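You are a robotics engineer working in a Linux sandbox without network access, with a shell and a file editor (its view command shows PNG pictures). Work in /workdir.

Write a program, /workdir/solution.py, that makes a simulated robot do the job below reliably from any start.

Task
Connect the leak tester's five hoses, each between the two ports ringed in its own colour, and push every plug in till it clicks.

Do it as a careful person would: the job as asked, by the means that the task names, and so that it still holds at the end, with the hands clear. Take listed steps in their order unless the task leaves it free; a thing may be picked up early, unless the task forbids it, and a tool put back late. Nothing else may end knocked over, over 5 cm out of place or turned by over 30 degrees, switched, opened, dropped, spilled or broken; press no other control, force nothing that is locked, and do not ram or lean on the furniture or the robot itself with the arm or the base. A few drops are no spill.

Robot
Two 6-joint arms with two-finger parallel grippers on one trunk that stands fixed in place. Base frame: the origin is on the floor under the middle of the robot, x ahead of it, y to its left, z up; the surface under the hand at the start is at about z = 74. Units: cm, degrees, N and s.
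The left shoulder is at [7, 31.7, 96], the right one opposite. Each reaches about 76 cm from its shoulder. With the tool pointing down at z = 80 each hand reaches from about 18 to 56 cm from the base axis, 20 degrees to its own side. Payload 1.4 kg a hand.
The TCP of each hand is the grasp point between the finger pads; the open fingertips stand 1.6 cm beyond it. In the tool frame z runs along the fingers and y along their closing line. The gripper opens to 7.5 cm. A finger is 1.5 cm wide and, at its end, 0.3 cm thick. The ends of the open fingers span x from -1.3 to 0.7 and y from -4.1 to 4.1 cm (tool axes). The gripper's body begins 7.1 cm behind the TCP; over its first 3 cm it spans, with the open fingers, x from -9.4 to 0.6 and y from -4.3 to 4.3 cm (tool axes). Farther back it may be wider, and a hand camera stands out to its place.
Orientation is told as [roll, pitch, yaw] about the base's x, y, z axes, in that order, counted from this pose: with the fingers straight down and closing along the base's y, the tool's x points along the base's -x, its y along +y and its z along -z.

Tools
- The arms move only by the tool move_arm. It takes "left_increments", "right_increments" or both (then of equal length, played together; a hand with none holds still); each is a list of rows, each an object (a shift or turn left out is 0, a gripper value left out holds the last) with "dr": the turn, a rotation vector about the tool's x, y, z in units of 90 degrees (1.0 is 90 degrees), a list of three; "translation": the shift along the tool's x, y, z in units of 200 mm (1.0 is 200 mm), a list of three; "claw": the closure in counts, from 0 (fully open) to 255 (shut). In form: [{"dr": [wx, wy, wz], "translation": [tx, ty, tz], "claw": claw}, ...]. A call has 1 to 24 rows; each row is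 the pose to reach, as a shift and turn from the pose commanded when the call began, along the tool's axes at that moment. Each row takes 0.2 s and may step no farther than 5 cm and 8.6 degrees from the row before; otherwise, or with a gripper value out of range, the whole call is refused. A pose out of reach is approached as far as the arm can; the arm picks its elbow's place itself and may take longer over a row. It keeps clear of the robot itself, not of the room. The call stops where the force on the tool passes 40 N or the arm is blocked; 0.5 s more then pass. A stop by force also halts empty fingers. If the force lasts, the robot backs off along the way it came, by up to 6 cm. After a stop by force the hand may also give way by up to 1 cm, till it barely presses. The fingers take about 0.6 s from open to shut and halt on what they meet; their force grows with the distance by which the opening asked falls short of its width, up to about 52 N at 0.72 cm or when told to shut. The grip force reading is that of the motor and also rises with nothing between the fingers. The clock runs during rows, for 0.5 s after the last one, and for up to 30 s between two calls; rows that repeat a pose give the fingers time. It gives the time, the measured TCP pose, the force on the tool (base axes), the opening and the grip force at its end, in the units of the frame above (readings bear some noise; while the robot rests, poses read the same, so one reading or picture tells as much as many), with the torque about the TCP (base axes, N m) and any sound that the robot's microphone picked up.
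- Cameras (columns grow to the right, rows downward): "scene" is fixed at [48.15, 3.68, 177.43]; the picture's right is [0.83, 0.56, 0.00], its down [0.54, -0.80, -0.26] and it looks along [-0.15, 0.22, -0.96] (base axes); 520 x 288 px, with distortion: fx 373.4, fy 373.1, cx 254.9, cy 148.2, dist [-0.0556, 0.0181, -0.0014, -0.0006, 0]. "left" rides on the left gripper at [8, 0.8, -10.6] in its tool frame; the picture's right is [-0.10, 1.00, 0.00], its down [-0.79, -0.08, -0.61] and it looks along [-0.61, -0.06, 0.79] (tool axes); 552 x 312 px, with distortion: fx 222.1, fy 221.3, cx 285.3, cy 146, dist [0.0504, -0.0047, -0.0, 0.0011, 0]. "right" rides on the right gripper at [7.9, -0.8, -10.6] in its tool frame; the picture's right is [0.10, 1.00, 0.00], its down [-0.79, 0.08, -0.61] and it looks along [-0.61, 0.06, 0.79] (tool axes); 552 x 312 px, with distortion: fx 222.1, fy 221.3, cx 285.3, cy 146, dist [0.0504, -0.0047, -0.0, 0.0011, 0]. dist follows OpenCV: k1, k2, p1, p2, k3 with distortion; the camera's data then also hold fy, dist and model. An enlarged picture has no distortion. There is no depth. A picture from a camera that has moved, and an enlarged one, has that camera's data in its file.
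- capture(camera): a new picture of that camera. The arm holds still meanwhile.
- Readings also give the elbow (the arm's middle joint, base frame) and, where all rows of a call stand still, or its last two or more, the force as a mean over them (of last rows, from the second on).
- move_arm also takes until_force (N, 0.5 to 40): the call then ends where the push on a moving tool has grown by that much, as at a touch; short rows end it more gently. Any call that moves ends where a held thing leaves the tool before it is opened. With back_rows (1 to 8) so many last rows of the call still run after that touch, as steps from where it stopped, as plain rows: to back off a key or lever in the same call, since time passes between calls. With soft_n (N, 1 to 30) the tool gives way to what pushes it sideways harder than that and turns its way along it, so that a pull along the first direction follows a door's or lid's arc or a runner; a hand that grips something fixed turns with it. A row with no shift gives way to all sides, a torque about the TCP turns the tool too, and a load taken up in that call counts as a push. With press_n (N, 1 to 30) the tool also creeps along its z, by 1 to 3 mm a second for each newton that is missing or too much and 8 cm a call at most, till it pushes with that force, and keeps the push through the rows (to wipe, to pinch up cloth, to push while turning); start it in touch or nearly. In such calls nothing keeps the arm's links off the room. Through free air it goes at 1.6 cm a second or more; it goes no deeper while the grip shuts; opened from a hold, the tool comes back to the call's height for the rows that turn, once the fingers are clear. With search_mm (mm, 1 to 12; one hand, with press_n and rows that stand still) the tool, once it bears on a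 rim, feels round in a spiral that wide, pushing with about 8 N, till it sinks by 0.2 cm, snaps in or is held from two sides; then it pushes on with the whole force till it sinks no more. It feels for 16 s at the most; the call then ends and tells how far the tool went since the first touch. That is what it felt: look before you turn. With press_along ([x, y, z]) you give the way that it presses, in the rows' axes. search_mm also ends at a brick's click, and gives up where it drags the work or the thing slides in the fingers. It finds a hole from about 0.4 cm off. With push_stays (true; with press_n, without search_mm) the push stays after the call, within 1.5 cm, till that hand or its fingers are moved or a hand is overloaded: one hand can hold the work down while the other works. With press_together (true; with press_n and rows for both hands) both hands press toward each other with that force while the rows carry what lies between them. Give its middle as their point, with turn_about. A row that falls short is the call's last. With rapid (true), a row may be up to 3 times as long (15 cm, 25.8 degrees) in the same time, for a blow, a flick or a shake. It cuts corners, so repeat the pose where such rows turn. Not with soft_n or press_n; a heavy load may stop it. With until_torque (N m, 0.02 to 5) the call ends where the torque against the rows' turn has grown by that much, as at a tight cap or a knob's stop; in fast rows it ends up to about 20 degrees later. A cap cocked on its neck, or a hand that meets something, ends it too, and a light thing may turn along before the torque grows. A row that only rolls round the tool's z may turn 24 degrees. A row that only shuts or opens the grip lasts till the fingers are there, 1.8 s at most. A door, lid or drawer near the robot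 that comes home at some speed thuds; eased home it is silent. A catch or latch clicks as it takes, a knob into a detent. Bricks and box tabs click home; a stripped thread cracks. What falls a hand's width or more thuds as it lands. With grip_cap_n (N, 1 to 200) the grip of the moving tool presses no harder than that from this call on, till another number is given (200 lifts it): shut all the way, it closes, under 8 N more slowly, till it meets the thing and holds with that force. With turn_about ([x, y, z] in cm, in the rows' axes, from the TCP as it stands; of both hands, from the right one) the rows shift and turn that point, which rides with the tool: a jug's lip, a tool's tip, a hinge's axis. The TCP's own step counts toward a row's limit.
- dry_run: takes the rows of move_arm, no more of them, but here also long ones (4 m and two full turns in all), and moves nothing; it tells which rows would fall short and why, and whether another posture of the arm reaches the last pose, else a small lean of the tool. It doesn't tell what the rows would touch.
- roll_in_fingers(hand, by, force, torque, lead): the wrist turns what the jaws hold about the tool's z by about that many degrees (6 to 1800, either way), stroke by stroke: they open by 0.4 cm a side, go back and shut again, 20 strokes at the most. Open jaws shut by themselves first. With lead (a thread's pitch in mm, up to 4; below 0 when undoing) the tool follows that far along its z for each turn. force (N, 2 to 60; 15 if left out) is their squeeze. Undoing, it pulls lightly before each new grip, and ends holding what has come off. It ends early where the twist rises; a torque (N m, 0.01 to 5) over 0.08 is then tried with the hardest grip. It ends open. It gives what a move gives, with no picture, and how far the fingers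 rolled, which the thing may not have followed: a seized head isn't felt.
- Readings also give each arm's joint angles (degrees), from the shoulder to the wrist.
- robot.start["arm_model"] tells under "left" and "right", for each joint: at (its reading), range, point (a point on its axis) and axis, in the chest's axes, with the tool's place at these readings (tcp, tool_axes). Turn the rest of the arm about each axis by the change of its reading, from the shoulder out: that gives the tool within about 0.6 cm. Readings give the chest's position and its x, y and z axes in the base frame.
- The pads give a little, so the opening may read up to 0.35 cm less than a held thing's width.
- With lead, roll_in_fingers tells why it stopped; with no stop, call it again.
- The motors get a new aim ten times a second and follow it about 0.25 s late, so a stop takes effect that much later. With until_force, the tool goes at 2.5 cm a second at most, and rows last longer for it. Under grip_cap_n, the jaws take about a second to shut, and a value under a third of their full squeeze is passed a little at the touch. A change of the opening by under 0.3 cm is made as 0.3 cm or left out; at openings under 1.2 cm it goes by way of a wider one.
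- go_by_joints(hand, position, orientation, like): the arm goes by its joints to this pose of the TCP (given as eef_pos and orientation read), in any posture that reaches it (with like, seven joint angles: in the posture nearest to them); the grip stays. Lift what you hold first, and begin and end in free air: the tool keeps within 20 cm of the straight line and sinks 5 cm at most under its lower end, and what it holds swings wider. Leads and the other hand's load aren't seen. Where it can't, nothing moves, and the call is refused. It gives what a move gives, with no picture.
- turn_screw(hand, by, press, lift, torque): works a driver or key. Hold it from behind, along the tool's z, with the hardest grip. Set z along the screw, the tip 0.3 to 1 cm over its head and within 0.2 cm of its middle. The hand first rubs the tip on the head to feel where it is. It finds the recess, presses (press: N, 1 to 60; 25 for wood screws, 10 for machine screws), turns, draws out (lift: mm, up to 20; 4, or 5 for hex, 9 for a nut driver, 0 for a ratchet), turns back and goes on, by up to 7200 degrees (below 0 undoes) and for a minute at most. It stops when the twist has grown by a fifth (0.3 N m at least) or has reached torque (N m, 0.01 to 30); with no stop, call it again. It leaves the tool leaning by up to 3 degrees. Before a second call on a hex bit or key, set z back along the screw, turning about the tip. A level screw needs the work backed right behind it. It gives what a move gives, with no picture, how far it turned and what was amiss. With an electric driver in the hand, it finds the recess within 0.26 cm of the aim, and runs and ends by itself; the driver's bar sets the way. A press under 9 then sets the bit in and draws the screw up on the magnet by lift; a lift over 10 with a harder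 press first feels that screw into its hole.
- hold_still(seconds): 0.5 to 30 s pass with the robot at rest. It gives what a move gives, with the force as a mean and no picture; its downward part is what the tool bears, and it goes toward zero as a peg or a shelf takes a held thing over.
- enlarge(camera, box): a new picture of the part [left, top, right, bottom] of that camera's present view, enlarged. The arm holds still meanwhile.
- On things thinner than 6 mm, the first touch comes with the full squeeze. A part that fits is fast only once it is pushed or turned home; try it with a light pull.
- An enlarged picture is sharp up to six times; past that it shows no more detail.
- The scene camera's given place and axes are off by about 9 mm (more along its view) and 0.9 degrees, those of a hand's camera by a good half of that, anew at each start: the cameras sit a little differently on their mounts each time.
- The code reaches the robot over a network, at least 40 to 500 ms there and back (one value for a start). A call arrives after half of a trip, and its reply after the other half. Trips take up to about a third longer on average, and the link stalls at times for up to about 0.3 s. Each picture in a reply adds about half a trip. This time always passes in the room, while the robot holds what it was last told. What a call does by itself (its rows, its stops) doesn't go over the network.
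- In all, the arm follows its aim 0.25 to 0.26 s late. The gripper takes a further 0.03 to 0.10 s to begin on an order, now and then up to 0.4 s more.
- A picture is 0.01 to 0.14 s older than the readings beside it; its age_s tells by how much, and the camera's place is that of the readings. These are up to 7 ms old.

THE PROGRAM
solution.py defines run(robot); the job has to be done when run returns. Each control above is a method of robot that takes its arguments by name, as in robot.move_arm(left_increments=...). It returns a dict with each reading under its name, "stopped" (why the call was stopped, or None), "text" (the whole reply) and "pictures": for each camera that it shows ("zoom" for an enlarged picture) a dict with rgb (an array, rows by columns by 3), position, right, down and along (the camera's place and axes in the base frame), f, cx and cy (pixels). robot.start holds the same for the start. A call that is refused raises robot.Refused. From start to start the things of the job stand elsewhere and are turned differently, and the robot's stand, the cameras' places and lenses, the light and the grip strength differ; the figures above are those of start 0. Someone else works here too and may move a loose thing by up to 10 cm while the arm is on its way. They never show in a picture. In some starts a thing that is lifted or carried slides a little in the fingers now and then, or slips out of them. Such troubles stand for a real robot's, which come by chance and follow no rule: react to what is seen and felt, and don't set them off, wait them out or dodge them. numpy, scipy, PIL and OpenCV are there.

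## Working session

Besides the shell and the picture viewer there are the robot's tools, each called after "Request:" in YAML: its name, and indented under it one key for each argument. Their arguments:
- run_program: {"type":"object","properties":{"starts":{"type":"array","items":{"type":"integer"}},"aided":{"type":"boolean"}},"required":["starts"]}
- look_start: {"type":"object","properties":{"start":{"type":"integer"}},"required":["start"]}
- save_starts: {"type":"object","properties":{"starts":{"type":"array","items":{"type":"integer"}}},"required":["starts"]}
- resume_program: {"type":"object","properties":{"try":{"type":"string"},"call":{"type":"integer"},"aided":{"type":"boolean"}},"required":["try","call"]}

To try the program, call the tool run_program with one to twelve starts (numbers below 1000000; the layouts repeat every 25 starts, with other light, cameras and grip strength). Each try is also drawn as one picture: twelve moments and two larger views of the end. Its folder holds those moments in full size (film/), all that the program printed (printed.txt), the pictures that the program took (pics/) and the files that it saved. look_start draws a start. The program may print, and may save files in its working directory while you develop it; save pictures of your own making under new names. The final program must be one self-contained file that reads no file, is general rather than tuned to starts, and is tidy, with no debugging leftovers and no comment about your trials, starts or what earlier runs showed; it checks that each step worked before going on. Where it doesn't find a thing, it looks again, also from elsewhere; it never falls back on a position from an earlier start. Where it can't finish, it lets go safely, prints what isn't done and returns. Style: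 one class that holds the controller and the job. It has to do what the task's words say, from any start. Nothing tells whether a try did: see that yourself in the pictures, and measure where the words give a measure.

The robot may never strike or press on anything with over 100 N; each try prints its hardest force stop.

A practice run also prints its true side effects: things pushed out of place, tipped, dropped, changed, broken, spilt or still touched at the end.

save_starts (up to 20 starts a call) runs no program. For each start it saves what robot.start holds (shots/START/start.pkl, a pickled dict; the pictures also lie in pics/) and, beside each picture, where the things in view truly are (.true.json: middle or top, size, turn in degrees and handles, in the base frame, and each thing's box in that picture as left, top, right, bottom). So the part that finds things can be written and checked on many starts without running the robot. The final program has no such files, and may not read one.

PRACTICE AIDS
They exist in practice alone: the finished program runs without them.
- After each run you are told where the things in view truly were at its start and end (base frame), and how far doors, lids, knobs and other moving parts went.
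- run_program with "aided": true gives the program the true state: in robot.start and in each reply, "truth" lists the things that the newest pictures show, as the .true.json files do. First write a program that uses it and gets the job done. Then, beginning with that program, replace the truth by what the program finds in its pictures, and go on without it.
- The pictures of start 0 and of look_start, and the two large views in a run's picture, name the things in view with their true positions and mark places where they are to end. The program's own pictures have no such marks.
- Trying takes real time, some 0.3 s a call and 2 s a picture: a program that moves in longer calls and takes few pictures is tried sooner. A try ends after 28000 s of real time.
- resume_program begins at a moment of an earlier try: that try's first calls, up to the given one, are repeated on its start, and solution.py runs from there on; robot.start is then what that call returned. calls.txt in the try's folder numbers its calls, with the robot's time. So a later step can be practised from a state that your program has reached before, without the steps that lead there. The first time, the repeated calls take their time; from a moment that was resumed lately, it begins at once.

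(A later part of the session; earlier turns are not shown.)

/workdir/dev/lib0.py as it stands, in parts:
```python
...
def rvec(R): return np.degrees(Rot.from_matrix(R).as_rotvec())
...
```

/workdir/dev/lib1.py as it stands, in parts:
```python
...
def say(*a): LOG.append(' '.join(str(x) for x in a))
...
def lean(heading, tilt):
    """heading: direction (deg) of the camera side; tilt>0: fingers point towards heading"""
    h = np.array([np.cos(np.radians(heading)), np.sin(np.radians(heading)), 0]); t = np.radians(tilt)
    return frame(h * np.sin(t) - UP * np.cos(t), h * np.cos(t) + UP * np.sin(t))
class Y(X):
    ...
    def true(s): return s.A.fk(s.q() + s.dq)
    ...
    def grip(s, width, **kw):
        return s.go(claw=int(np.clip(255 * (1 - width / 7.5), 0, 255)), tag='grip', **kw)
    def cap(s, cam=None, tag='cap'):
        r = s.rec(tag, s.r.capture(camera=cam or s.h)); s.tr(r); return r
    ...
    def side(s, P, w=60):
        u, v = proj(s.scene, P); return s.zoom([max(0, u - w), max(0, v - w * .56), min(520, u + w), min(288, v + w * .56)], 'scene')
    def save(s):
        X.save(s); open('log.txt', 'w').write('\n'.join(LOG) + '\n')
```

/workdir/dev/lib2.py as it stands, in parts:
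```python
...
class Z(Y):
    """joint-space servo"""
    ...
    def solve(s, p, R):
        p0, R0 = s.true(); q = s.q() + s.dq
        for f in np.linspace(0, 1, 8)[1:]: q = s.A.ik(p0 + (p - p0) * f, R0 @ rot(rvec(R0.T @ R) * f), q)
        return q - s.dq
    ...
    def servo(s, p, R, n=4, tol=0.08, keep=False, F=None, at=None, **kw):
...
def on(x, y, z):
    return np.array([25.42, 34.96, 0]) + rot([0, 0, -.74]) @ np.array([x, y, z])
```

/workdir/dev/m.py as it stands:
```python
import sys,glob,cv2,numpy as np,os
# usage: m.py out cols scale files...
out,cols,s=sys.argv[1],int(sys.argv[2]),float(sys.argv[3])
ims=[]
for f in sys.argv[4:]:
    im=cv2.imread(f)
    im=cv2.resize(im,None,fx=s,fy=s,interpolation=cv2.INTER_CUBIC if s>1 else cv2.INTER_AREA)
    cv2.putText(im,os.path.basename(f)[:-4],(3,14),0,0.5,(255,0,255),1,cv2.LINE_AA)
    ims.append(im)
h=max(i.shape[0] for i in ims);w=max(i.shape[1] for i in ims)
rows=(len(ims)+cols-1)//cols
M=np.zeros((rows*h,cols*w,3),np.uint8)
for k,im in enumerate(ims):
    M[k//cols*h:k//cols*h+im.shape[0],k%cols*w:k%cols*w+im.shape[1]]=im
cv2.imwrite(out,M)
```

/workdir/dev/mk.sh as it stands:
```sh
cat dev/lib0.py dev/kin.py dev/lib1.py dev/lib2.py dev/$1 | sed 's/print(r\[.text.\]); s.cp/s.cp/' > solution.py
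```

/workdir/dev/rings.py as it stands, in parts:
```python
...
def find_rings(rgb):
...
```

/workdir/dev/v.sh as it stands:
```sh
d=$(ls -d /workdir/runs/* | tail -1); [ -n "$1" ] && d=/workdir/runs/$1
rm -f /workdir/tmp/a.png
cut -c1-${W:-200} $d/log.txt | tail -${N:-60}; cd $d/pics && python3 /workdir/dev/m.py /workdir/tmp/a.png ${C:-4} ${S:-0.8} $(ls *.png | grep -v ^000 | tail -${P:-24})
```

```bash
cd /workdir; W=330 C=1 S=1 P=1 sh dev/v.sh
```

```text
['arm_model', 'chest axes', 'chest position', 'clock', 'left_eef_pos', 'left_elbow', 'left_ft_force', 'left_gripper_force', 'left_joint angles', 'left_opening', 'left_orientation', 'left_wrist_torque', 'pictures', 'right_eef_pos', 'right_elbow', 'right_ft_force', 'right_gripper_force', 'right_joint angles', 'right_opening', 'rig
clock: 0.0
left_eef_pos: [24.89, 37.44, 96.89]
left_orientation: [0.1, 0.4, -0.3]
left_ft_force: [-0.6, 0.3, -0.2]
left_wrist_torque: [-0.01, 0.02, 0.0]
left_opening: 7.5
left_gripper_force: 0.1
left_
1 servo0 clk 1.0 true [25.93 34.1  97.83] lag [-0.07  0.1  -0.17] F [1.0, 0.7, 0.2] op 1.6 0.0 q [-10.  -5. 110.  75.  90. -10.] None [] err [-0.07  0.1  -0.17] [-0.1  0.2 -0.1]
180 [17, 22, 81.7] left hand would fall short: row 4, 5 (row 4: the arm would meet the robot's body; short by 1.5 cm and 0.0 degrees; no clear posture reaches the last pose from here)
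180 [17, 36, 81.7] left hand would fall short: row 4, 5 (row 4: the arm would meet the robot's body; short by 1.6 cm and 0.0 degrees; no clear posture reaches the last pose from here)
180 [19.5, 36, 81.7] every row is in reach
180 [24.5, 36, 82.7] every row is in reach
135 [17, 22, 81.7] left hand would fall short: row 3, 4, 5 (row 3: the arm would meet the robot's body; short by 1.5 cm and 0.0 degrees; no clear posture reaches the last pose from here)
135 [17, 36, 81.7] left hand would fall short: row 4, 5 (row 4: the arm would meet the robot's body; short by 1.6 cm and 0.0 degrees; no clear posture reaches the last pose from here)
135 [19.5, 36, 81.7] every row is in reach
135 [24.5, 36, 82.7] every row is in reach
110 [17, 22, 81.7] left hand would fall short: row 4, 5 (row 4: the arm would meet the robot's body; short by 1.6 cm and 0.0 degrees; no clear posture reaches the last pose from here)
110 [17, 36, 81.7] left hand would fall short: row 4, 5 (row 4: the arm would meet the robot's body; short by 1.6 cm and 0.0 degrees; no clear posture reaches the last pose from here)
110 [19.5, 36, 81.7] every row is in reach
110 [24.5, 36, 82.7] every row is in reach
90 [17, 22, 81.7] left hand would fall short: row 4, 5 (row 4: the arm would meet the robot's body; short by 1.5 cm and 0.0 degrees; no clear posture reaches the last pose from here)
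90 [17, 36, 81.7] left hand would fall short: row 4, 5 (row 4: the arm would meet the robot's body; short by 1.6 cm and 0.0 degrees; no clear posture reaches the last pose from here)
90 [19.5, 36, 81.7] every row is in reach
90 [24.5, 36, 82.7] every row is in reach
70 [17, 22, 81.7] left hand would fall short: row 4, 5 (row 4: the arm would meet the robot's body; short by 1.5 cm and 0.0 degrees; no clear posture reaches the last pose from here)
70 [17, 36, 81.7] left hand would fall short: row 2, 3, 4, 5 (row 2: joint 4, 6 at its end (1 is at the shoulder); short by 2.3 cm and 0.0 degrees; no clear posture reaches the last pose from here)
70 [19.5, 36, 81.7] left hand would fall short: row 4, 5 (row 4: the arm would meet the robot's body; short by 4.0 cm and 0.0 degrees; no clear posture reaches the last pose from here; it does with the tool turned by [10.0, 28.0, 0.0] degrees about the base axes)
70 [24.5, 36, 82.7] every row is in reach
-135 [17, 22, 81.7] left hand would fall short: row 4, 5 (row 4: the arm would meet the robot's body; short by 1.6 cm and 0.0 degrees; no clear posture reaches the last pose from here)
-135 [17, 36, 81.7] left hand would fall short: row 3, 4, 5 (row 3: the arm would meet the robot's body; short by 2.2 cm and 0.0 degrees; no clear posture reaches the last pose from here)
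-135 [19.5, 36, 81.7] left hand would fall short: row 4, 5 (row 4: the arm would meet the robot's body; short by 2.9 cm and 0.0 degrees; no clear posture reaches the last pose from here; it does with the tool turned by [-11.0, 11.0, 0.0] degrees about the base axes)
-135 [24.5, 36, 82.7] every row is in reach
-110 [17, 22, 81.7] left hand would fall short: row 4, 5 (row 4: the arm would meet the robot's body; short by 1.6 cm and 0.0 degrees; no clear posture reaches the last pose from here)
-110 [17, 36, 81.7] left hand would fall short: row 4, 5 (row 4: the arm would meet the robot's body; short by 1.6 cm and 0.0 degrees; no clear posture reaches the last pose from here)
-110 [19.5, 36, 81.7] every row is in reach
-110 [24.5, 36, 82.7] every row is in reach
-90 [17, 22, 81.7] left hand would fall short: row 4, 5 (row 4: the arm would meet the robot's body; short by 1.5 cm and 0.0 degrees; no clear posture reaches the last pose from here)
-90 [17, 36, 81.7] left hand would fall short: row 4, 5 (row 4: the arm would meet the robot's body; short by 1.5 cm and 0.0 degrees; no clear posture reaches the last pose from here)
-90 [19.5, 36, 81.7] every row is in reach
-90 [24.5, 36, 82.7] every row is in reach
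-70 [17, 22, 81.7] left hand would fall short: row 1, 2, 3, 4, 5 (row 1: joint 6 at its end (1 is at the shoulder); short by 0.4 cm and 3.0 degrees; no clear posture reaches the last pose from here)
-70 [17, 36, 81.7] left hand would fall short: row 4, 5 (row 4: the arm would meet the robot's body; short by 1.5 cm and 0.0 degrees; no clear posture reaches the last pose from here)
-70 [19.5, 36, 81.7] left hand would fall short: row 5 (row 5: the arm would meet the robot's body; short by 2.0 cm and 0.0 degrees; no clear posture reaches the last pose from here; it does with the tool turned by [6.0, 14.0, 0.0] degrees about the base axes)
-70 [24.5, 36, 82.7] every row is in reach
dict_keys(['stopped', 'text', 'every row is in reach', 'truth', 'pictures'])
2 servo0 clk 5.4 true [ 24.44  33.95 100.04] lag [ 0.44 -0.05 -0.96] F [-0.6, -0.6, 0.0] op 7.5 0.1 q [ -9.   0. 102.  88.  91.  -9.] None [] err [ 0.44 -0.05 -0.96] [-0.4  -4.6  -0.21]
    3 []
```

```bash
cd /workdir; python3 dev/m.py tmp/a.png 2 1.5 runs/017_start24/pics/*zoom.png shots/24/pics/000_scene.png shots/0/pics/000_left.png shots/19/pics/000_left.png; cat runs/017_start24/pics/*zoom.json; python3 -c "
import json
for s in (24,0,19,10):
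  j=json.load(open(f'shots/{s}/pics/000_scene.json'));print(j['position'],j['along'])"
```

```text
{"position": [18.51, 34.89, 111.95], "right": [0.1, 0.9947, -0.024], "down": [0.8849, -0.0778, 0.4593], "along": [0.455, -0.0672, -0.888], "f": 228.3, "cx": 285.0, "cy": 147.4, "age_s": 0.037}[27.92, 124.49, 110.35] [0.1628, -0.9417, -0.2944]
[48.15, 3.68, 177.43] [-0.1482, 0.2185, -0.9645]
[16.1, 109.65, 126.61] [0.3124, -0.8186, -0.4819]
[-4.2, 103.04, 135.87] [0.4725, -0.6806, -0.5599]
```

View /workdir/tmp/a.png

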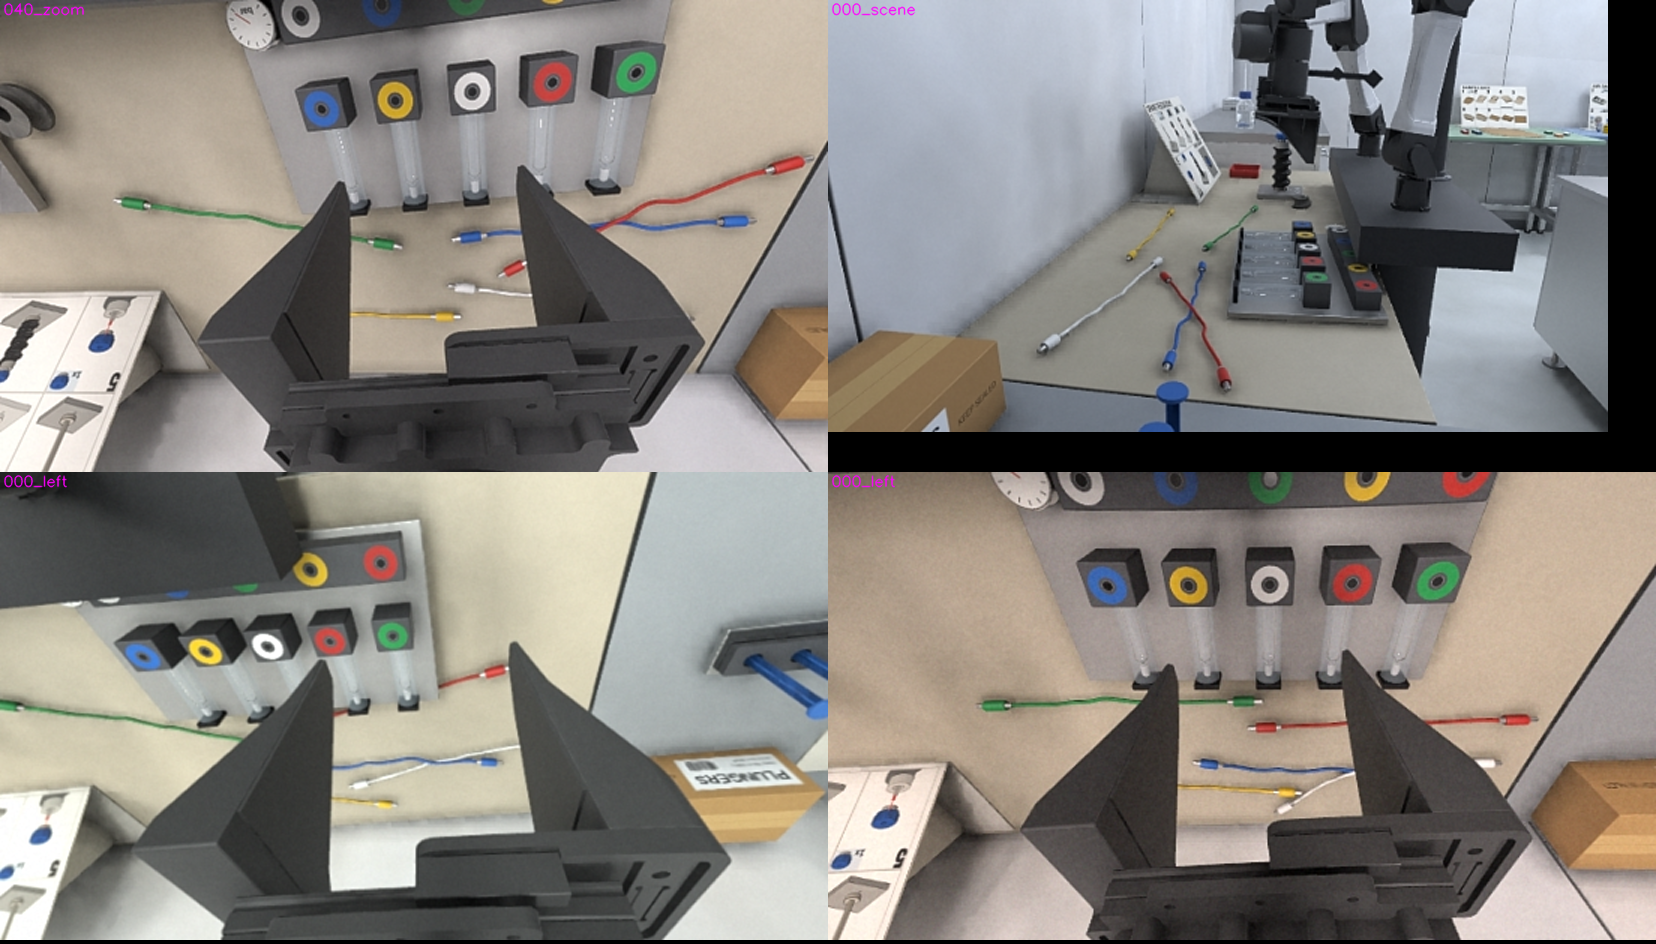

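```bash
cd /workdir; python3 - <<'E'
import pickle,cv2,numpy as np
D=pickle.load(open('tmp/D2.pkl','rb'))
L=pickle.load(open('runs/005_start2/log.pkl','rb'))
ims=[]
for d in D:
    if d['st']==2:
        im=L[d['i']][1]['pictures']['zoom']['rgb'][...,::-1].copy()
        dark=(im.max(2)<60)[:110].mean()
        print(d['i'],d['C'].round(1),round(dark,2))
        if dark>0.06:
            cv2.imwrite(f'tmp/c{d["i"]:03d}.png',im)
E
ls tmp/c*.png; python3 dev/m.py tmp/a.png 3 1.0 tmp/c0*.png
```

```text
2 [-3.4 -0.4 28.3] 0.02
4 [-3.  -0.3 22.6] 0.03
6 [-3.2  9.7 20. ] 0.04
8 [-3.2 -9.7 20.3] 0.04
10 [-3.2 -0.1 22.2] 0.03
12 [-5.7 -0.1 18.5] 0.01
14 [ 5.3  0.3 26.6] 0.02
16 [ 1.5 -6.  22.3] 0.01
18 [ 7.3 -8.5 22.3] 0.14
20 [12.  -8.1 21.9] 0.21
22 [  7.4 -11.5  18.9] 0.19
26 [27.1 -7.9 22.7] 0.08
28 [ 23.3 -23.1  21.5] 0.04
30 [ 17.3 -22.   17.2] 0.1
34 [ 1.5  5.7 21.7] 0.2
36 [ 7.4  8.2 21.3] 0.17
38 [11.5  8.3 20.8] 0.18
40 [ 7.4 11.  17.9] 0.28
42 [17.1  8.5 21.5] 0.08
44 [27.   8.4 21.7] 0.07
46 [23.1 23.1 20.4] 0.03
48 [17.4 21.4 16.6] 0.15
50 [-2.9  0.1 22. ] 0.04
52 [-3.1 -0.  27.8] 0.02
tmp/c.png
tmp/c018.png
tmp/c020.png
tmp/c022.png
tmp/c026.png
tmp/c030.png
tmp/c034.png
tmp/c036.png
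tmp/c038.png
tmp/c040.png
tmp/c042.png
tmp/c044.png
tmp/c048.png
```

View /workdir/tmp/a.png

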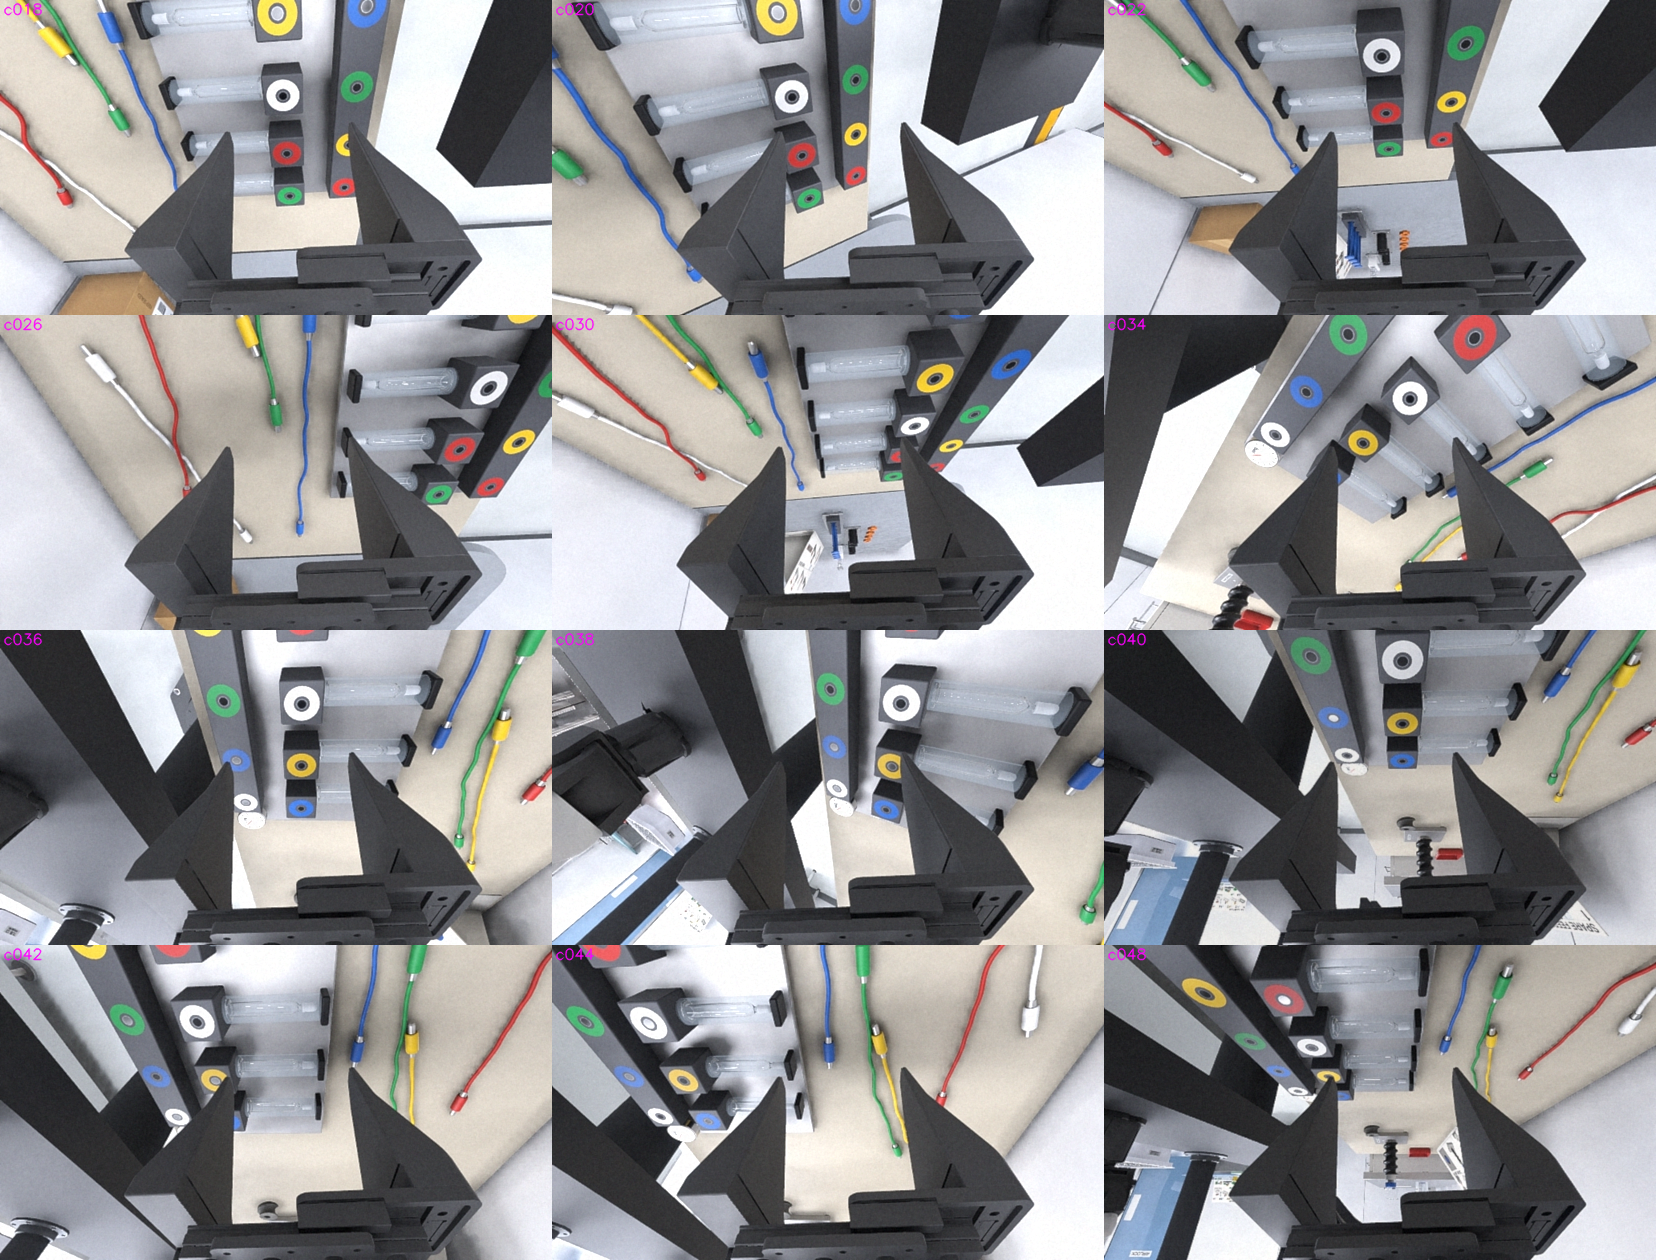

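```bash
cd /workdir; python3 - <<'E'
import pickle,numpy as np
D={d['i']:d for d in pickle.load(open('tmp/D2.pkl','rb')) if d['st']==2}
def tri(obs):
    A=np.zeros((3,3));b=np.zeros(3);R=[]
    for i,u,v in obs:
        d=D[i];p=d['pic'];r=d['R']@[(u-p['cx'])/p['f'],(v-p['cy'])/p['f'],1];R.append((d['C'],r/np.linalg.norm(r)))
    for c,d in R: M=np.eye(3)-np.outer(d,d);A+=M;b+=M@c
    p=np.linalg.solve(A,b);return (p+[26.2,35.5,78.6]).round(2),[float(round(np.linalg.norm(np.cross(p-c,d)),2)) for c,d in R]
print(tri([(18,436,149),(20,369,125),(22,435,106),(30,465,134)]))
print(tri([(18,475,187),(20,405,144),(22,461,151),(30,494,170)]))
# caps: outer top corners of the middle cap, plate corners
E
```

```text
(array([16.25, 43.3 , 79.6 ]), [0.06, 0.16, 0.15, 0.09])
(array([15.98, 43.17, 85.7 ]), [0.2, 0.21, 0.3, 0.67])
```

```bash
cd /workdir; cat > dev/e12.py <<'E'
def run(robot):
    x = Z(robot, 'left', [0, 0.23, -0.02, 2.11, -2.06, 2.11]); x.watch = ['leak tester']
    try:
        R = lean(180, -15); g = np.array([-.3, 0, 1.2]); P = on(4.5, 0, 77.8)
        x.servo(P + [0, 0, 8] - R @ g, R, n=1, claw=255)
        x.servo(P - R @ g, R, n=2)
        for F in (4, 8, 12, 16, 20, 25, 30, 35):
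            p, R1 = x.true(); T = p + R1 @ g; T[1:] = P[1:]
            x.servo(T - R @ g, R, n=1, step=1.5, F=(F, 0, 0), at=T)
            x.side(on(8, 0, 78), 100)
            if x.true()[0][0] > (P - R @ g)[0] + 3.5 or x.last['stopped']: break
        x.servo(P - R @ g, R, n=1)
        x.servo(P + [0, 0, 12] - R @ g, R, n=1)
        x.cap('scene')
    finally: x.save()
E
sh dev/mk.sh e12.py
```

```text
(no output)
```

Request:
run_program:
  starts: [2]
  aided: true

```text
start 2: the program ran to its end; ended at 14 s after 15 calls; force stops 1, the hardest at 40 N; side effects: none; picture: runs/018_start2/film.png
truly, at the start (base frame, cm): blue hose middle [51.1, 45.2, 74.4]; blue plug middle [51.8, 61.5, 74.7], turned 178.0 degrees; blue plug middle [50.6, 28.9, 74.7], turned -1.0 degrees; red hose middle [67.5, 36.1, 74.7]; red plug middle [69.6, 52.3, 74.7], turned -13.0 degrees; red plug middle [66.6, 19.8, 74.7], turned -179.0 degrees; white hose middle [67.7, 47.8, 74.4]; white plug middle [61.8, 63.1, 74.7], turned 19.0 degrees; white plug middle [73.5, 32.6, 74.7], turned -159.0 degrees; green hose middle [57.2, 23.4, 74.4]; green plug middle [54.6, 39.5, 74.7], turned 4.0 degrees; green plug middle [61.8, 7.8, 74.7], turned -159.0 degrees; yellow hose middle [61.9, 14.9, 74.4]; yellow plug middle [56.8, 30.4, 74.7], turned -162.0 degrees; yellow plug middle [67.6, -0.4, 74.7], turned 20.0 degrees; leak tester middle [35.2, 33.7, 76.8], turned -90.0 degrees
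truly, at the end (base frame, cm): blue hose middle [51.1, 45.2, 74.4]; blue plug middle [51.8, 61.5, 74.7], turned 178.0 degrees; blue plug middle [50.6, 28.9, 74.7], turned -1.0 degrees; red hose middle [67.5, 36.1, 74.7]; red plug middle [69.6, 52.3, 74.7], turned -13.0 degrees; red plug middle [66.6, 19.8, 74.7], turned -179.0 degrees; white hose middle [67.7, 47.8, 74.4]; white plug middle [61.8, 63.1, 74.7], turned 19.0 degrees; white plug middle [73.5, 32.6, 74.7], turned -159.0 degrees; green hose middle [57.2, 23.4, 74.4]; green plug middle [54.6, 39.5, 74.7], turned 4.0 degrees; green plug middle [61.8, 7.8, 74.7], turned -159.0 degrees; yellow hose middle [61.9, 14.9, 74.4]; yellow plug middle [56.8, 30.4, 74.7], turned -162.0 degrees; yellow plug middle [67.6, -0.4, 74.7], turned 20.0 degrees; leak tester middle [35.2, 33.7, 76.8], turned -90.0 degrees
```

```bash
cd /workdir; W=200 C=4 S=.75 P=8 sh dev/v.sh
```

```text
1 servo0 clk 1.4 true [29.61 35.16 87.35] lag [0.29 0.26 0.48] F [0.5, -0.4, 1.4] op 0.0 44.5 q [-12.  -7. 135.  34.  89. -14.] None [] err [0.29 0.26 0.47] [ 0.3  -0.47  0.02]
2 servo0 clk 3.0 true [29.67 35.09 80.99] lag [0.34 0.19 2.12] F [-0.4, 0.1, -0.8] op 0.0 0.1 q [-12.   3. 143.  17.  89. -14.] stopped in row 3 (left hand): the force on the tool passed its limit at 
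3 servo0 clk 4.5 true [29.86 35.11 80.57] lag [-3.29 -0.18  0.57] F [-10.8, -0.6, 24.1] op 0.0 0.0 q [-12.   4. 143.  15.  89. -14.] None ['stops so far: 1, the hardest at 40 N'] err [0.19 0.21 1.68] 
    4 [([35.2, 33.7, 76.8], 0)]
5 servo0 clk 6.1 true [29.99 35.13 80.57] lag [-6.7  -0.5  -0.98] F [-16.9, -1.8, 21.6] op 0.0 0.0 q [-12.   4. 143.  15.  89. -13.] None ['stops so far: 1, the hardest at 40 N'] err [0.12 0.23 1.69] 
    6 [([35.2, 33.7, 76.8], 0)]
7 servo0 clk 7.7 true [30.11 35.16 80.6 ] lag [-9.89 -0.76 -2.92] F [-20.8, -0.1, 23.5] op 0.0 0.2 q [-12.   4. 143.  15.  89. -13.] None ['stops so far: 1, the hardest at 40 N'] err [0.11 0.26 1.72] 
    8 [([35.2, 33.7, 76.8], 0)]
9 servo0 clk 9.3 true [30.24 35.17 80.66] lag [-12.85  -0.97  -5.21] F [-22.9, -1.3, 17.9] op 0.0 0.5 q [-12.   4. 143.  15.  89. -13.] None ['stops so far: 1, the hardest at 40 N'] err [0.12 0.27 1.7
    10 [([35.2, 33.7, 76.8], 0)]
11 servo0 clk 11.1 true [27.92 34.95 80.68] lag [-17.99  -1.34  -7.98] F [-0.6, -0.6, -0.3] op 0.0 0.0 q [-12.   4. 142.  21.  90. -13.] stopped in row 3 (left hand): the arm was blocked (hand on some
    12 [([35.2, 33.7, 76.8], 0)]
13 servo0 clk 12.3 true [29.81 35.3  80.5 ] lag [0.48 0.4  1.64] F [-12.3, -1.2, 32.0] op 0.01 0.9 q [-12.   4. 144.  15.  90. -14.] None ['stops so far: 2, the hardest at 40 N'] err [0.49 0.39 1.62] 
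14 servo0 clk 13.8 true [30.4  35.14 90.62] lag [ 1.07  0.24 -0.18] F [-0.8, -0.1, -1.4] op 0.0 0.1 q [-12. -12. 132.  38.  88. -14.] None ['stops so far: 2, the hardest at 40 N'] err [ 1.09  0.24 -0.
    15 [([35.2, 33.7, 76.8], 0)]
```

View /workdir/tmp/a.png

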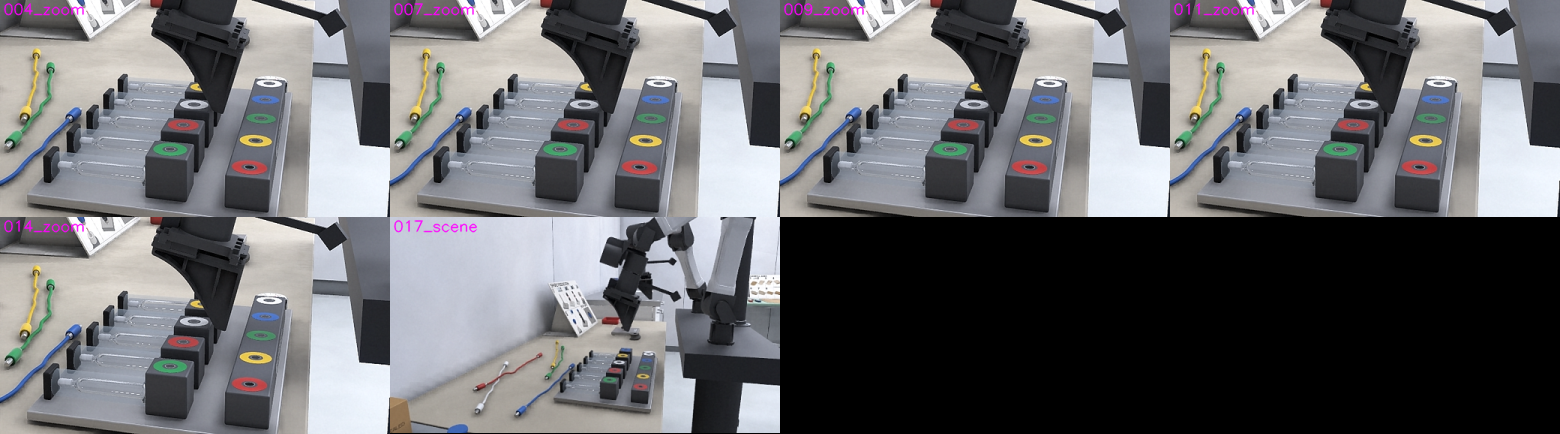

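```bash
cd /workdir; cat > dev/e12.py <<'E'
def run(robot):
    x = Z(robot, 'left', [0, 0.23, -0.02, 2.11, -2.06, 2.11]); x.watch = ['leak tester']
    try:
        R = lean(180, -28); g = np.array([-.3, 0, 1.2]); P = on(3.9, 14, 78.6)
        x.servo(P + [0, 0, 8] - R @ g, R, n=1, claw=255)
        x.servo(P + [0, 0, 2.5] - R @ g, R, n=2)
        x.servo(P - R @ g, R, n=2, step=.4)
        for F in (3, 8, 12, 16, 20, 24, 28):
            p, R1 = x.true(); T = p + R1 @ g; T[1:] = P[1:]
            x.servo(T - R @ g, R, n=1, step=1., F=(F, 0, 0), at=T)
            x.side(on(8, 0, 78), 100)
            if x.true()[0][0] > (P - R @ g)[0] + 3.5 or x.last['stopped']: break
        x.servo(P - R @ g, R, n=1)
        x.servo(P + [0, 0, 12] - R @ g, R, n=1)
        x.cap('scene')
    finally: x.save()
E
sh dev/mk.sh e12.py
```

```text
(no output)
```

Request:
run_program:
  starts: [2]
  aided: true

```text
start 2: the program ran to its end; ended at 23 s after 22 calls; force stops 0; side effects: none; picture: runs/019_start2/film.png
truly, at the start (base frame, cm): blue hose middle [51.1, 45.2, 74.4]; blue plug middle [51.8, 61.5, 74.7], turned 178.0 degrees; blue plug middle [50.6, 28.9, 74.7], turned -1.0 degrees; red hose middle [67.5, 36.1, 74.7]; red plug middle [69.6, 52.3, 74.7], turned -13.0 degrees; red plug middle [66.6, 19.8, 74.7], turned -179.0 degrees; white hose middle [67.7, 47.8, 74.4]; white plug middle [61.8, 63.1, 74.7], turned 19.0 degrees; white plug middle [73.5, 32.6, 74.7], turned -159.0 degrees; green hose middle [57.2, 23.4, 74.4]; green plug middle [54.6, 39.5, 74.7], turned 4.0 degrees; green plug middle [61.8, 7.8, 74.7], turned -159.0 degrees; yellow hose middle [61.9, 14.9, 74.4]; yellow plug middle [56.8, 30.4, 74.7], turned -162.0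 degrees; yellow plug middle [67.6, -0.4, 74.7], turned 20.0 degrees; leak tester middle [35.2, 33.7, 76.8], turned -90.0 degrees
truly, at the end (base frame, cm): blue hose middle [51.1, 45.2, 74.4]; blue plug middle [51.8, 61.5, 74.7], turned 178.0 degrees; blue plug middle [50.6, 28.9, 74.7], turned -1.0 degrees; red hose middle [67.5, 36.1, 74.7]; red plug middle [69.6, 52.3, 74.7], turned -13.0 degrees; red plug middle [66.6, 19.8, 74.7], turned -179.0 degrees; white hose middle [67.7, 47.8, 74.4]; white plug middle [61.8, 63.1, 74.7], turned 19.0 degrees; white plug middle [73.5, 32.6, 74.7], turned -159.0 degrees; green hose middle [57.2, 23.4, 74.4]; green plug middle [54.6, 39.5, 74.7], turned 4.0 degrees; green plug middle [61.8, 7.8, 74.7], turned -159.0 degrees; yellow hose middle [61.9, 14.9, 74.4]; yellow plug middle [56.8, 30.4, 74.7], turned -162.0 degrees; yellow plug middle [67.6, -0.4, 74.7], turned 20.0 degrees; leak tester middle [36.0, 33.7, 76.8], turned -92.0 degrees
```

```bash
cd /workdir; W=200 C=4 S=.75 P=8 sh dev/v.sh
```

```text
1 servo0 clk 2.2 true [28.97 48.98 87.82] lag [0.3  0.07 0.32] F [0.7, 0.1, 1.3] op 0.0 44.5 q [-45.  -2. 131.  27.  73. -43.] None [] err [0.3  0.08 0.3 ] [ 0.6  -0.1   0.03]
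2 servo0 clk 3.4 true [29.01 49.08 82.52] lag [0.34 0.17 0.53] F [-0.2, -0.3, 0.3] op 0.0 44.2 q [-45.   5. 138.  13.  73. -43.] None [] err [0.34 0.17 0.5 ] [ 0.84 -0.42  0.07]
3 servo1 clk 4.3 true [28.56 48.8  81.87] lag [0.23 0.07 0.36] F [0.3, -0.6, 0.8] op 0.0 44.6 q [-45.   6. 138.  13.  73. -44.] None [] err [-0.11 -0.1  -0.15] [-0.19  0.23  0.22]
4 servo0 clk 6.2 true [28.82 49.02 79.82] lag [0.14 0.11 0.32] F [-1.5, -0.2, 0.3] op 0.0 44.7 q [-45.  10. 140.   6.  73. -44.] None [] err [0.14 0.11 0.31] [ 0.31 -0.3   0.1 ]
5 servo1 clk 7.1 true [28.67 48.94 79.52] lag [0.14 0.14 0.32] F [-1.1, 0.9, 0.7] op 0.0 44.5 q [-45.  11. 141.   5.  73. -44.] None [] err [-0.01  0.03  0.  ] [ 0.15 -0.09  0.21]
6 servo0 clk 8.4 true [29.5  49.12 79.87] lag [-0.94 -0.42 -0.49] F [-3.0, -0.5, -0.6] op 0.0 43.8 q [-45.  11. 140.   4.  72. -44.] None [] err [0.83 0.21 0.36] [ 0.46 -1.93 -0.5 ]
    7 [([35.2, 33.7, 76.8], 0)]
8 servo0 clk 10.4 true [29.78 48.98 79.92] lag [-4.5  -1.43 -2.24] F [-11.9, -1.2, 6.7] op 0.0 44.5 q [-44.  11. 139.   5.  72. -42.] None [] err [0.25 0.07 0.4 ] [-0.09 -1.29  0.64]
    9 [([35.2, 33.7, 76.8], 0)]
10 servo0 clk 12.2 true [29.86 48.93 79.98] lag [-6.95 -2.02 -3.86] F [-14.9, -0.9, 2.1] op 0.0 44.8 q [-44.  11. 139.   5.  73. -41.] None [] err [0.07 0.02 0.46] [-0.16 -1.06  0.78]
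    11 [([35.2, 33.7, 76.8], 0)]
12 servo0 clk 13.9 true [29.98 48.91 80.02] lag [-9.06 -2.45 -5.67] F [-17.7, -1.3, 4.4] op 0.0 44.2 q [-44.  11. 139.   5.  72. -41.] None [] err [0.1 0.  0.5] [-0.17 -1.16  0.68]
    13 [([35.2, 33.7, 76.8], 0)]
14 servo0 clk 15.8 true [30.14 48.88 80.06] lag [-11.03  -2.72  -7.67] F [-21.4, 1.7, 2.7] op 0.0 44.5 q [-44.  11. 139.   5.  72. -41.] None [] err [ 0.14 -0.03  0.54] [-0.26 -1.34  0.74]
    15 [([35.2, 33.7, 76.8], 0)]
16 servo0 clk 17.6 true [30.52 48.86 80.22] lag [-12.68  -2.81  -9.72] F [-27.6, -3.5, 4.5] op 0.0 44.4 q [-43.  11. 138.   6.  72. -41.] None [] err [ 0.36 -0.05  0.7 ] [-0.55 -1.72  0.51]
    17 [([35.3, 33.7, 76.8], 0)]
18 servo0 clk 19.9 true [29.71 48.57 79.96] lag [-15.63  -2.98 -12.44] F [-1.6, -1.4, 0.0] op 0.0 45.0 q [-43.  12. 137.   9.  75. -40.] stopped in row 4 (left hand): the arm was blocked (hand on some
    19 [([36.0, 33.7, 76.8], 0)]
20 servo0 clk 21.3 true [30.72 49.41 79.99] lag [2.06 0.49 0.51] F [-0.1, 1.3, 0.0] op 0.0 45.0 q [-45.  12. 140.   1.  70. -43.] None ['stops so far: 1'] err [2.05 0.5  0.47] [ 0.71 -4.88 -1.21]
21 servo0 clk 22.9 true [29.45 48.94 91.39] lag [ 0.77  0.03 -0.1 ] F [-0.1, 0.0, -0.2] op 0.0 44.7 q [-46.  -6. 127.  33.  69. -44.] None ['stops so far: 1'] err [ 0.78  0.03 -0.12] [ 0.42 -4.39 -0.8
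    22 [([36.0, 33.7, 76.8], 0)]
```

View /workdir/tmp/a.png

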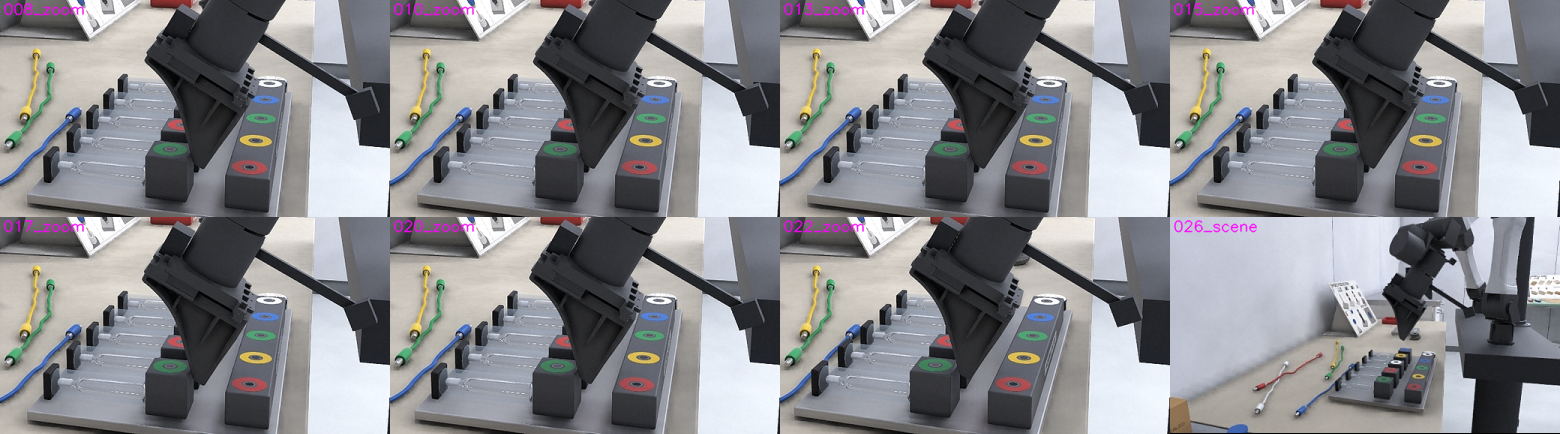

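```bash
cd /workdir; cat > dev/e11.py <<'E'
def run(robot):
    x = Z(robot, 'left', [0] * 6)
    try:
        x.servo([26, 34, 92], lean(180, 0), n=1, claw=255); x.grip(1.3, hold=2)
        for y in (24, 37, 44, 47):
         for hd in (180, 150, 120, 90, -150, -120, -90):
          out = []
          for t in (-15, 0, 15):
            R = lean(hd, t); lo, hi = 14., 24.
            for i in range(6):
                m = (lo + hi) / 2
                rows = [dict(dr=list(rvec(x.cR.T @ R) / 90), translation=list(x.cR.T @ (np.array(p) - x.cp) / 20), claw=x.claw) for p in ([26, y, 84], [m, y, 81.4])]
                ok = 'every row' in robot.dry_run(left_increments=rows)['text']
                lo, hi = (lo, m) if ok else (m, hi)
            out.append(round(hi, 1))
          say(y, hd, out)
    finally: x.save()
E
sh dev/mk.sh e11.py
cat > dev/t11.py <<'E'
import sys;sys.path.insert(0,'dev')
from lib0 import *; from rings import *
def ray(j,u,v):
    K=np.array([[j['f'],0,j['cx']],[0,j.get('fy',j['f']),j['cy']],[0,0,1]])
    x,y=cv2.undistortPoints(np.array([[[u,v]]],float),K,np.array(j.get('dist',[0]*5),float))[0,0]
    return np.array(j['along'])+x*np.array(j['right'])+y*np.array(j['down'])
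for s in (4,9,14,15,16,17,20,22,24,2):
  for ss in (s,s+25):
    try: S=pickle.load(open(f'shots/{ss}/start.pkl','rb'))
    except: continue
    for h in ('left','right'):
        j=S['pictures'][h];o=[]
        for e in find_rings(j['rgb']):
            d=ray(j,e[1],e[2]);P=j['position']+d*(79.2-j['position'][2])/d[2]
            if e[0] in('green','white'):o.append((e[0],P[:2].round(1).tolist()))
        if o:print(ss,h,o)
E
python3 dev/t11.py
```

```text
4 left [('green', [32.6, 48.8]), ('green', [25.5, 34.3]), ('white', [33.2, 34.6]), ('white', [26.0, 20.5])]
29 left [('green', [31.6, 51.0]), ('green', [23.3, 37.8]), ('white', [23.3, 25.3])]
29 right [('white', [30.6, 34.9]), ('white', [23.5, 20.0])]
9 left [('green', [35.5, 56.5]), ('green', [26.5, 43.3]), ('white', [34.2, 42.5]), ('white', [25.1, 29.5])]
34 left [('white', [25.4, 29.9])]
14 left [('green', [38.3, 49.7]), ('green', [31.8, 35.9]), ('white', [32.8, 22.6]), ('white', [39.4, 36.4])]
39 left [('green', [38.8, 50.4]), ('green', [32.1, 35.9]), ('white', [40.1, 36.1]), ('white', [33.2, 21.6]), ('white', [33.1, 17.3])]
15 left [('green', [37.9, 50.0]), ('green', [28.6, 36.2]), ('white', [36.4, 35.6]), ('white', [27.4, 22.6])]
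16 left [('green', [30.7, 51.1]), ('green', [21.8, 37.7]), ('white', [30.1, 36.8]), ('white', [21.3, 24.2]), ('white', [20.7, 20.6])]
17 left [('white', [24.4, 39.2])]
20 right [('green', [29.4, -31.9]), ('white', [37.1, -31.4]), ('white', [29.6, -44.5])]
22 left [('green', [27.6, 47.7]), ('white', [26.7, 33.3])]
24 left [('green', [22.4, 51.6]), ('white', [22.6, 37.6])]
2 left [('green', [36.4, 51.2]), ('green', [27.2, 36.7]), ('white', [35.2, 36.4]), ('white', [26.3, 23.1])]
2 right [('white', [39.6, 41.2]), ('white', [29.0, 24.7])]
27 left [('green', [35.6, 50.8]), ('green', [26.4, 36.1]), ('white', [34.6, 35.9]), ('white', [25.6, 22.2])]
```

Request:
run_program:
  starts: [2]

```text
start 2: the program ran to its end; ended at 105 s after 506 calls; force stops 0; side effects: none; picture: runs/020_start2/film.png
truly, at the start (base frame, cm): blue hose middle [51.1, 45.2, 74.4]; blue plug middle [51.8, 61.5, 74.7], turned 178.0 degrees; blue plug middle [50.6, 28.9, 74.7], turned -1.0 degrees; red hose middle [67.5, 36.1, 74.7]; red plug middle [69.6, 52.3, 74.7], turned -13.0 degrees; red plug middle [66.6, 19.8, 74.7], turned -179.0 degrees; white hose middle [67.7, 47.8, 74.4]; white plug middle [61.8, 63.1, 74.7], turned 19.0 degrees; white plug middle [73.5, 32.6, 74.7], turned -159.0 degrees; green hose middle [57.2, 23.4, 74.4]; green plug middle [54.6, 39.5, 74.7], turned 4.0 degrees; green plug middle [61.8, 7.8, 74.7], turned -159.0 degrees; yellow hose middle [61.9, 14.9, 74.4]; yellow plug middle [56.8, 30.4, 74.7], turned -162.0 degrees; yellow plug middle [67.6, -0.4, 74.7], turned 20.0 degrees; leak tester middle [35.2, 33.7, 76.8], turned -90.0 degrees
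truly, at the end (base frame, cm): blue hose middle [51.1, 45.2, 74.4]; blue plug middle [51.8, 61.5, 74.7], turned 178.0 degrees; blue plug middle [50.6, 28.9, 74.7], turned -1.0 degrees; red hose middle [67.5, 36.1, 74.7]; red plug middle [69.6, 52.3, 74.7], turned -13.0 degrees; red plug middle [66.6, 19.8, 74.7], turned -179.0 degrees; white hose middle [67.7, 47.8, 74.4]; white plug middle [61.8, 63.1, 74.7], turned 19.0 degrees; white plug middle [73.5, 32.6, 74.7], turned -159.0 degrees; green hose middle [57.2, 23.4, 74.4]; green plug middle [54.6, 39.5, 74.7], turned 4.0 degrees; green plug middle [61.8, 7.8, 74.7], turned -159.0 degrees; yellow hose middle [61.9, 14.9, 74.4]; yellow plug middle [56.8, 30.4, 74.7], turned -162.0 degrees; yellow plug middle [67.6, -0.4, 74.7], turned 20.0 degrees; leak tester middle [35.2, 33.7, 76.8], turned -90.0 degrees
```

```bash
cd /workdir; cut -c1-100 $(ls -d runs/* | tail -1)/log.txt
```

```text
1 servo0 clk 1.6 true [26.03 33.81 92.15] lag [ 0.03 -0.19  0.15] F [0.6, -0.3, 1.1] op 0.0 44.5 q [
2 grip clk 3.1 true [26.03 33.81 92.15] lag [ 0.03 -0.19  0.15] F [0.9, -0.4, 1.1] op 1.3 0.0 q [ -9
24 180 [21.3, 20.9, 17.6]
24 150 [21.8, 21.0, 18.1]
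24 120 [19.6, 18.7, 18.2]
24 90 [19.2, 19.0, 19.6]
24 -150 [19.5, 18.4, 17.9]
24 -120 [19.6, 18.7, 18.2]
24 -90 [19.2, 19.0, 19.5]
37 180 [19.6, 17.0, 17.3]
37 150 [19.5, 18.4, 17.9]
37 120 [19.6, 18.7, 18.2]
37 90 [19.2, 19.0, 19.5]
37 -150 [22.1, 21.0, 17.9]
37 -120 [19.6, 18.7, 18.2]
37 -90 [19.2, 19.0, 19.5]
44 180 [18.4, 17.3, 17.6]
44 150 [19.5, 18.4, 17.6]
44 120 [18.8, 18.7, 18.2]
44 90 [24.0, 23.4, 19.5]
44 -150 [17.6, 17.0, 17.1]
44 -120 [18.7, 16.0, 17.3]
44 -90 [19.2, 18.7, 17.3]
47 180 [14.2, 14.2, 14.2]
47 150 [14.5, 14.2, 15.2]
47 120 [16.7, 16.5, 17.3]
47 90 [24.0, 24.0, 21.8]
47 -150 [14.2, 14.2, 14.2]
47 -120 [14.2, 14.2, 14.2]
47 -90 [14.2, 14.2, 14.2]
```

```bash
cd /workdir; cat > dev/t12.py <<'E'
import json,glob,numpy as np,cv2
TE={4:(33,33),9:(35.3,41.5),14:(40.7,34),15:(37.5,34),16:(30.8,36),17:(26.5,37.5),20:(38.5,-33),22:(28.2,31.5)}
C=dict(red=(0,0,220),yellow=(0,190,220),green=(0,160,0),blue=(220,60,0),white=(150,150,150))
M=np.full((5*300,5*300,3),255,np.uint8)
for s in range(25):
    T={}
    for f in glob.glob(f'shots/{s}/pics/*.true.json'):
        for t in json.load(open(f))['things']: T[(t['name'],tuple(np.round(t['centre'],0)))]=t
    te=[t for t in T.values() if t['name']=='leak tester']
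    c,yaw=(te[0]['centre'][:2],te[0]['yaw']+90) if te else (TE[s],0)
    sh=np.array([6,30 if c[1]>0 else -30]);im=M[s//5*300:s//5*300+300,s%5*300:s%5*300+300]
    px=lambda p:(int(150-(p[1]-sh[1])*2.9),int(290-p[0]*3.2))
    for r in (54,62,66): cv2.ellipse(im,px(sh),(int(r*2.9),int(r*3.2)),0,0,360,(225,225,225),1)
    a=np.radians(yaw);R=np.array([[np.cos(a),-np.sin(a)],[np.sin(a),np.cos(a)]])
    cv2.polylines(im,[np.array([px(c+R@[i*11.8,j*20]) for i,j in((1,1),(1,-1),(-1,-1),(-1,1))])],True,(0,0,0))
    cv2.rectangle(im,px((16,43)),px((0,-43)),(90,90,90),-1);o=[]
    for t in T.values():
        n=t['name'].split()
        if n[-1]=='hose':
            k=np.array(t['corners'])[:,:2];k=np.unique(k,axis=0);cv2.line(im,px(k[0]),px(k[-1]),C[n[0]],1,cv2.LINE_AA)
            d=min(np.linalg.norm(k[0]+(k[-1]-k[0])*f-sh) for f in np.linspace(0,1,20))
            pl=sorted(round(float(np.linalg.norm(p['centre'][:2]-sh))) for p in T.values() if p['name']==n[0]+' plug')
            if pl[0]>56:o.append((n[0],round(d),pl))
        elif n[-1]=='plug':
            cv2.circle(im,px(t['centre']),4,C[n[0]],-1)
            if t['centre'][2]>74.85:o.append(('raised',n[0],t['centre'],t['tilt']))
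        elif n[-1]!='tester': cv2.circle(im,px(t['centre']),8,(200,0,200),1)
    cv2.putText(im,str(s),(5,20),0,.7,(0,0,0),2);cv2.rectangle(im,(0,0),(299,299),(0,0,0))
    print(s,o)
cv2.imwrite('tmp/a.png',M)
E
python3 dev/t12.py
```

```text
Traceback (most recent call last):
  File "/workdir/dev/t12.py", line 10, in <module>
    c,yaw=(te[0]['centre'][:2],te[0]['yaw']+90) if te else (TE[s],0)
                                                            ~~^^^
KeyError: 0
```

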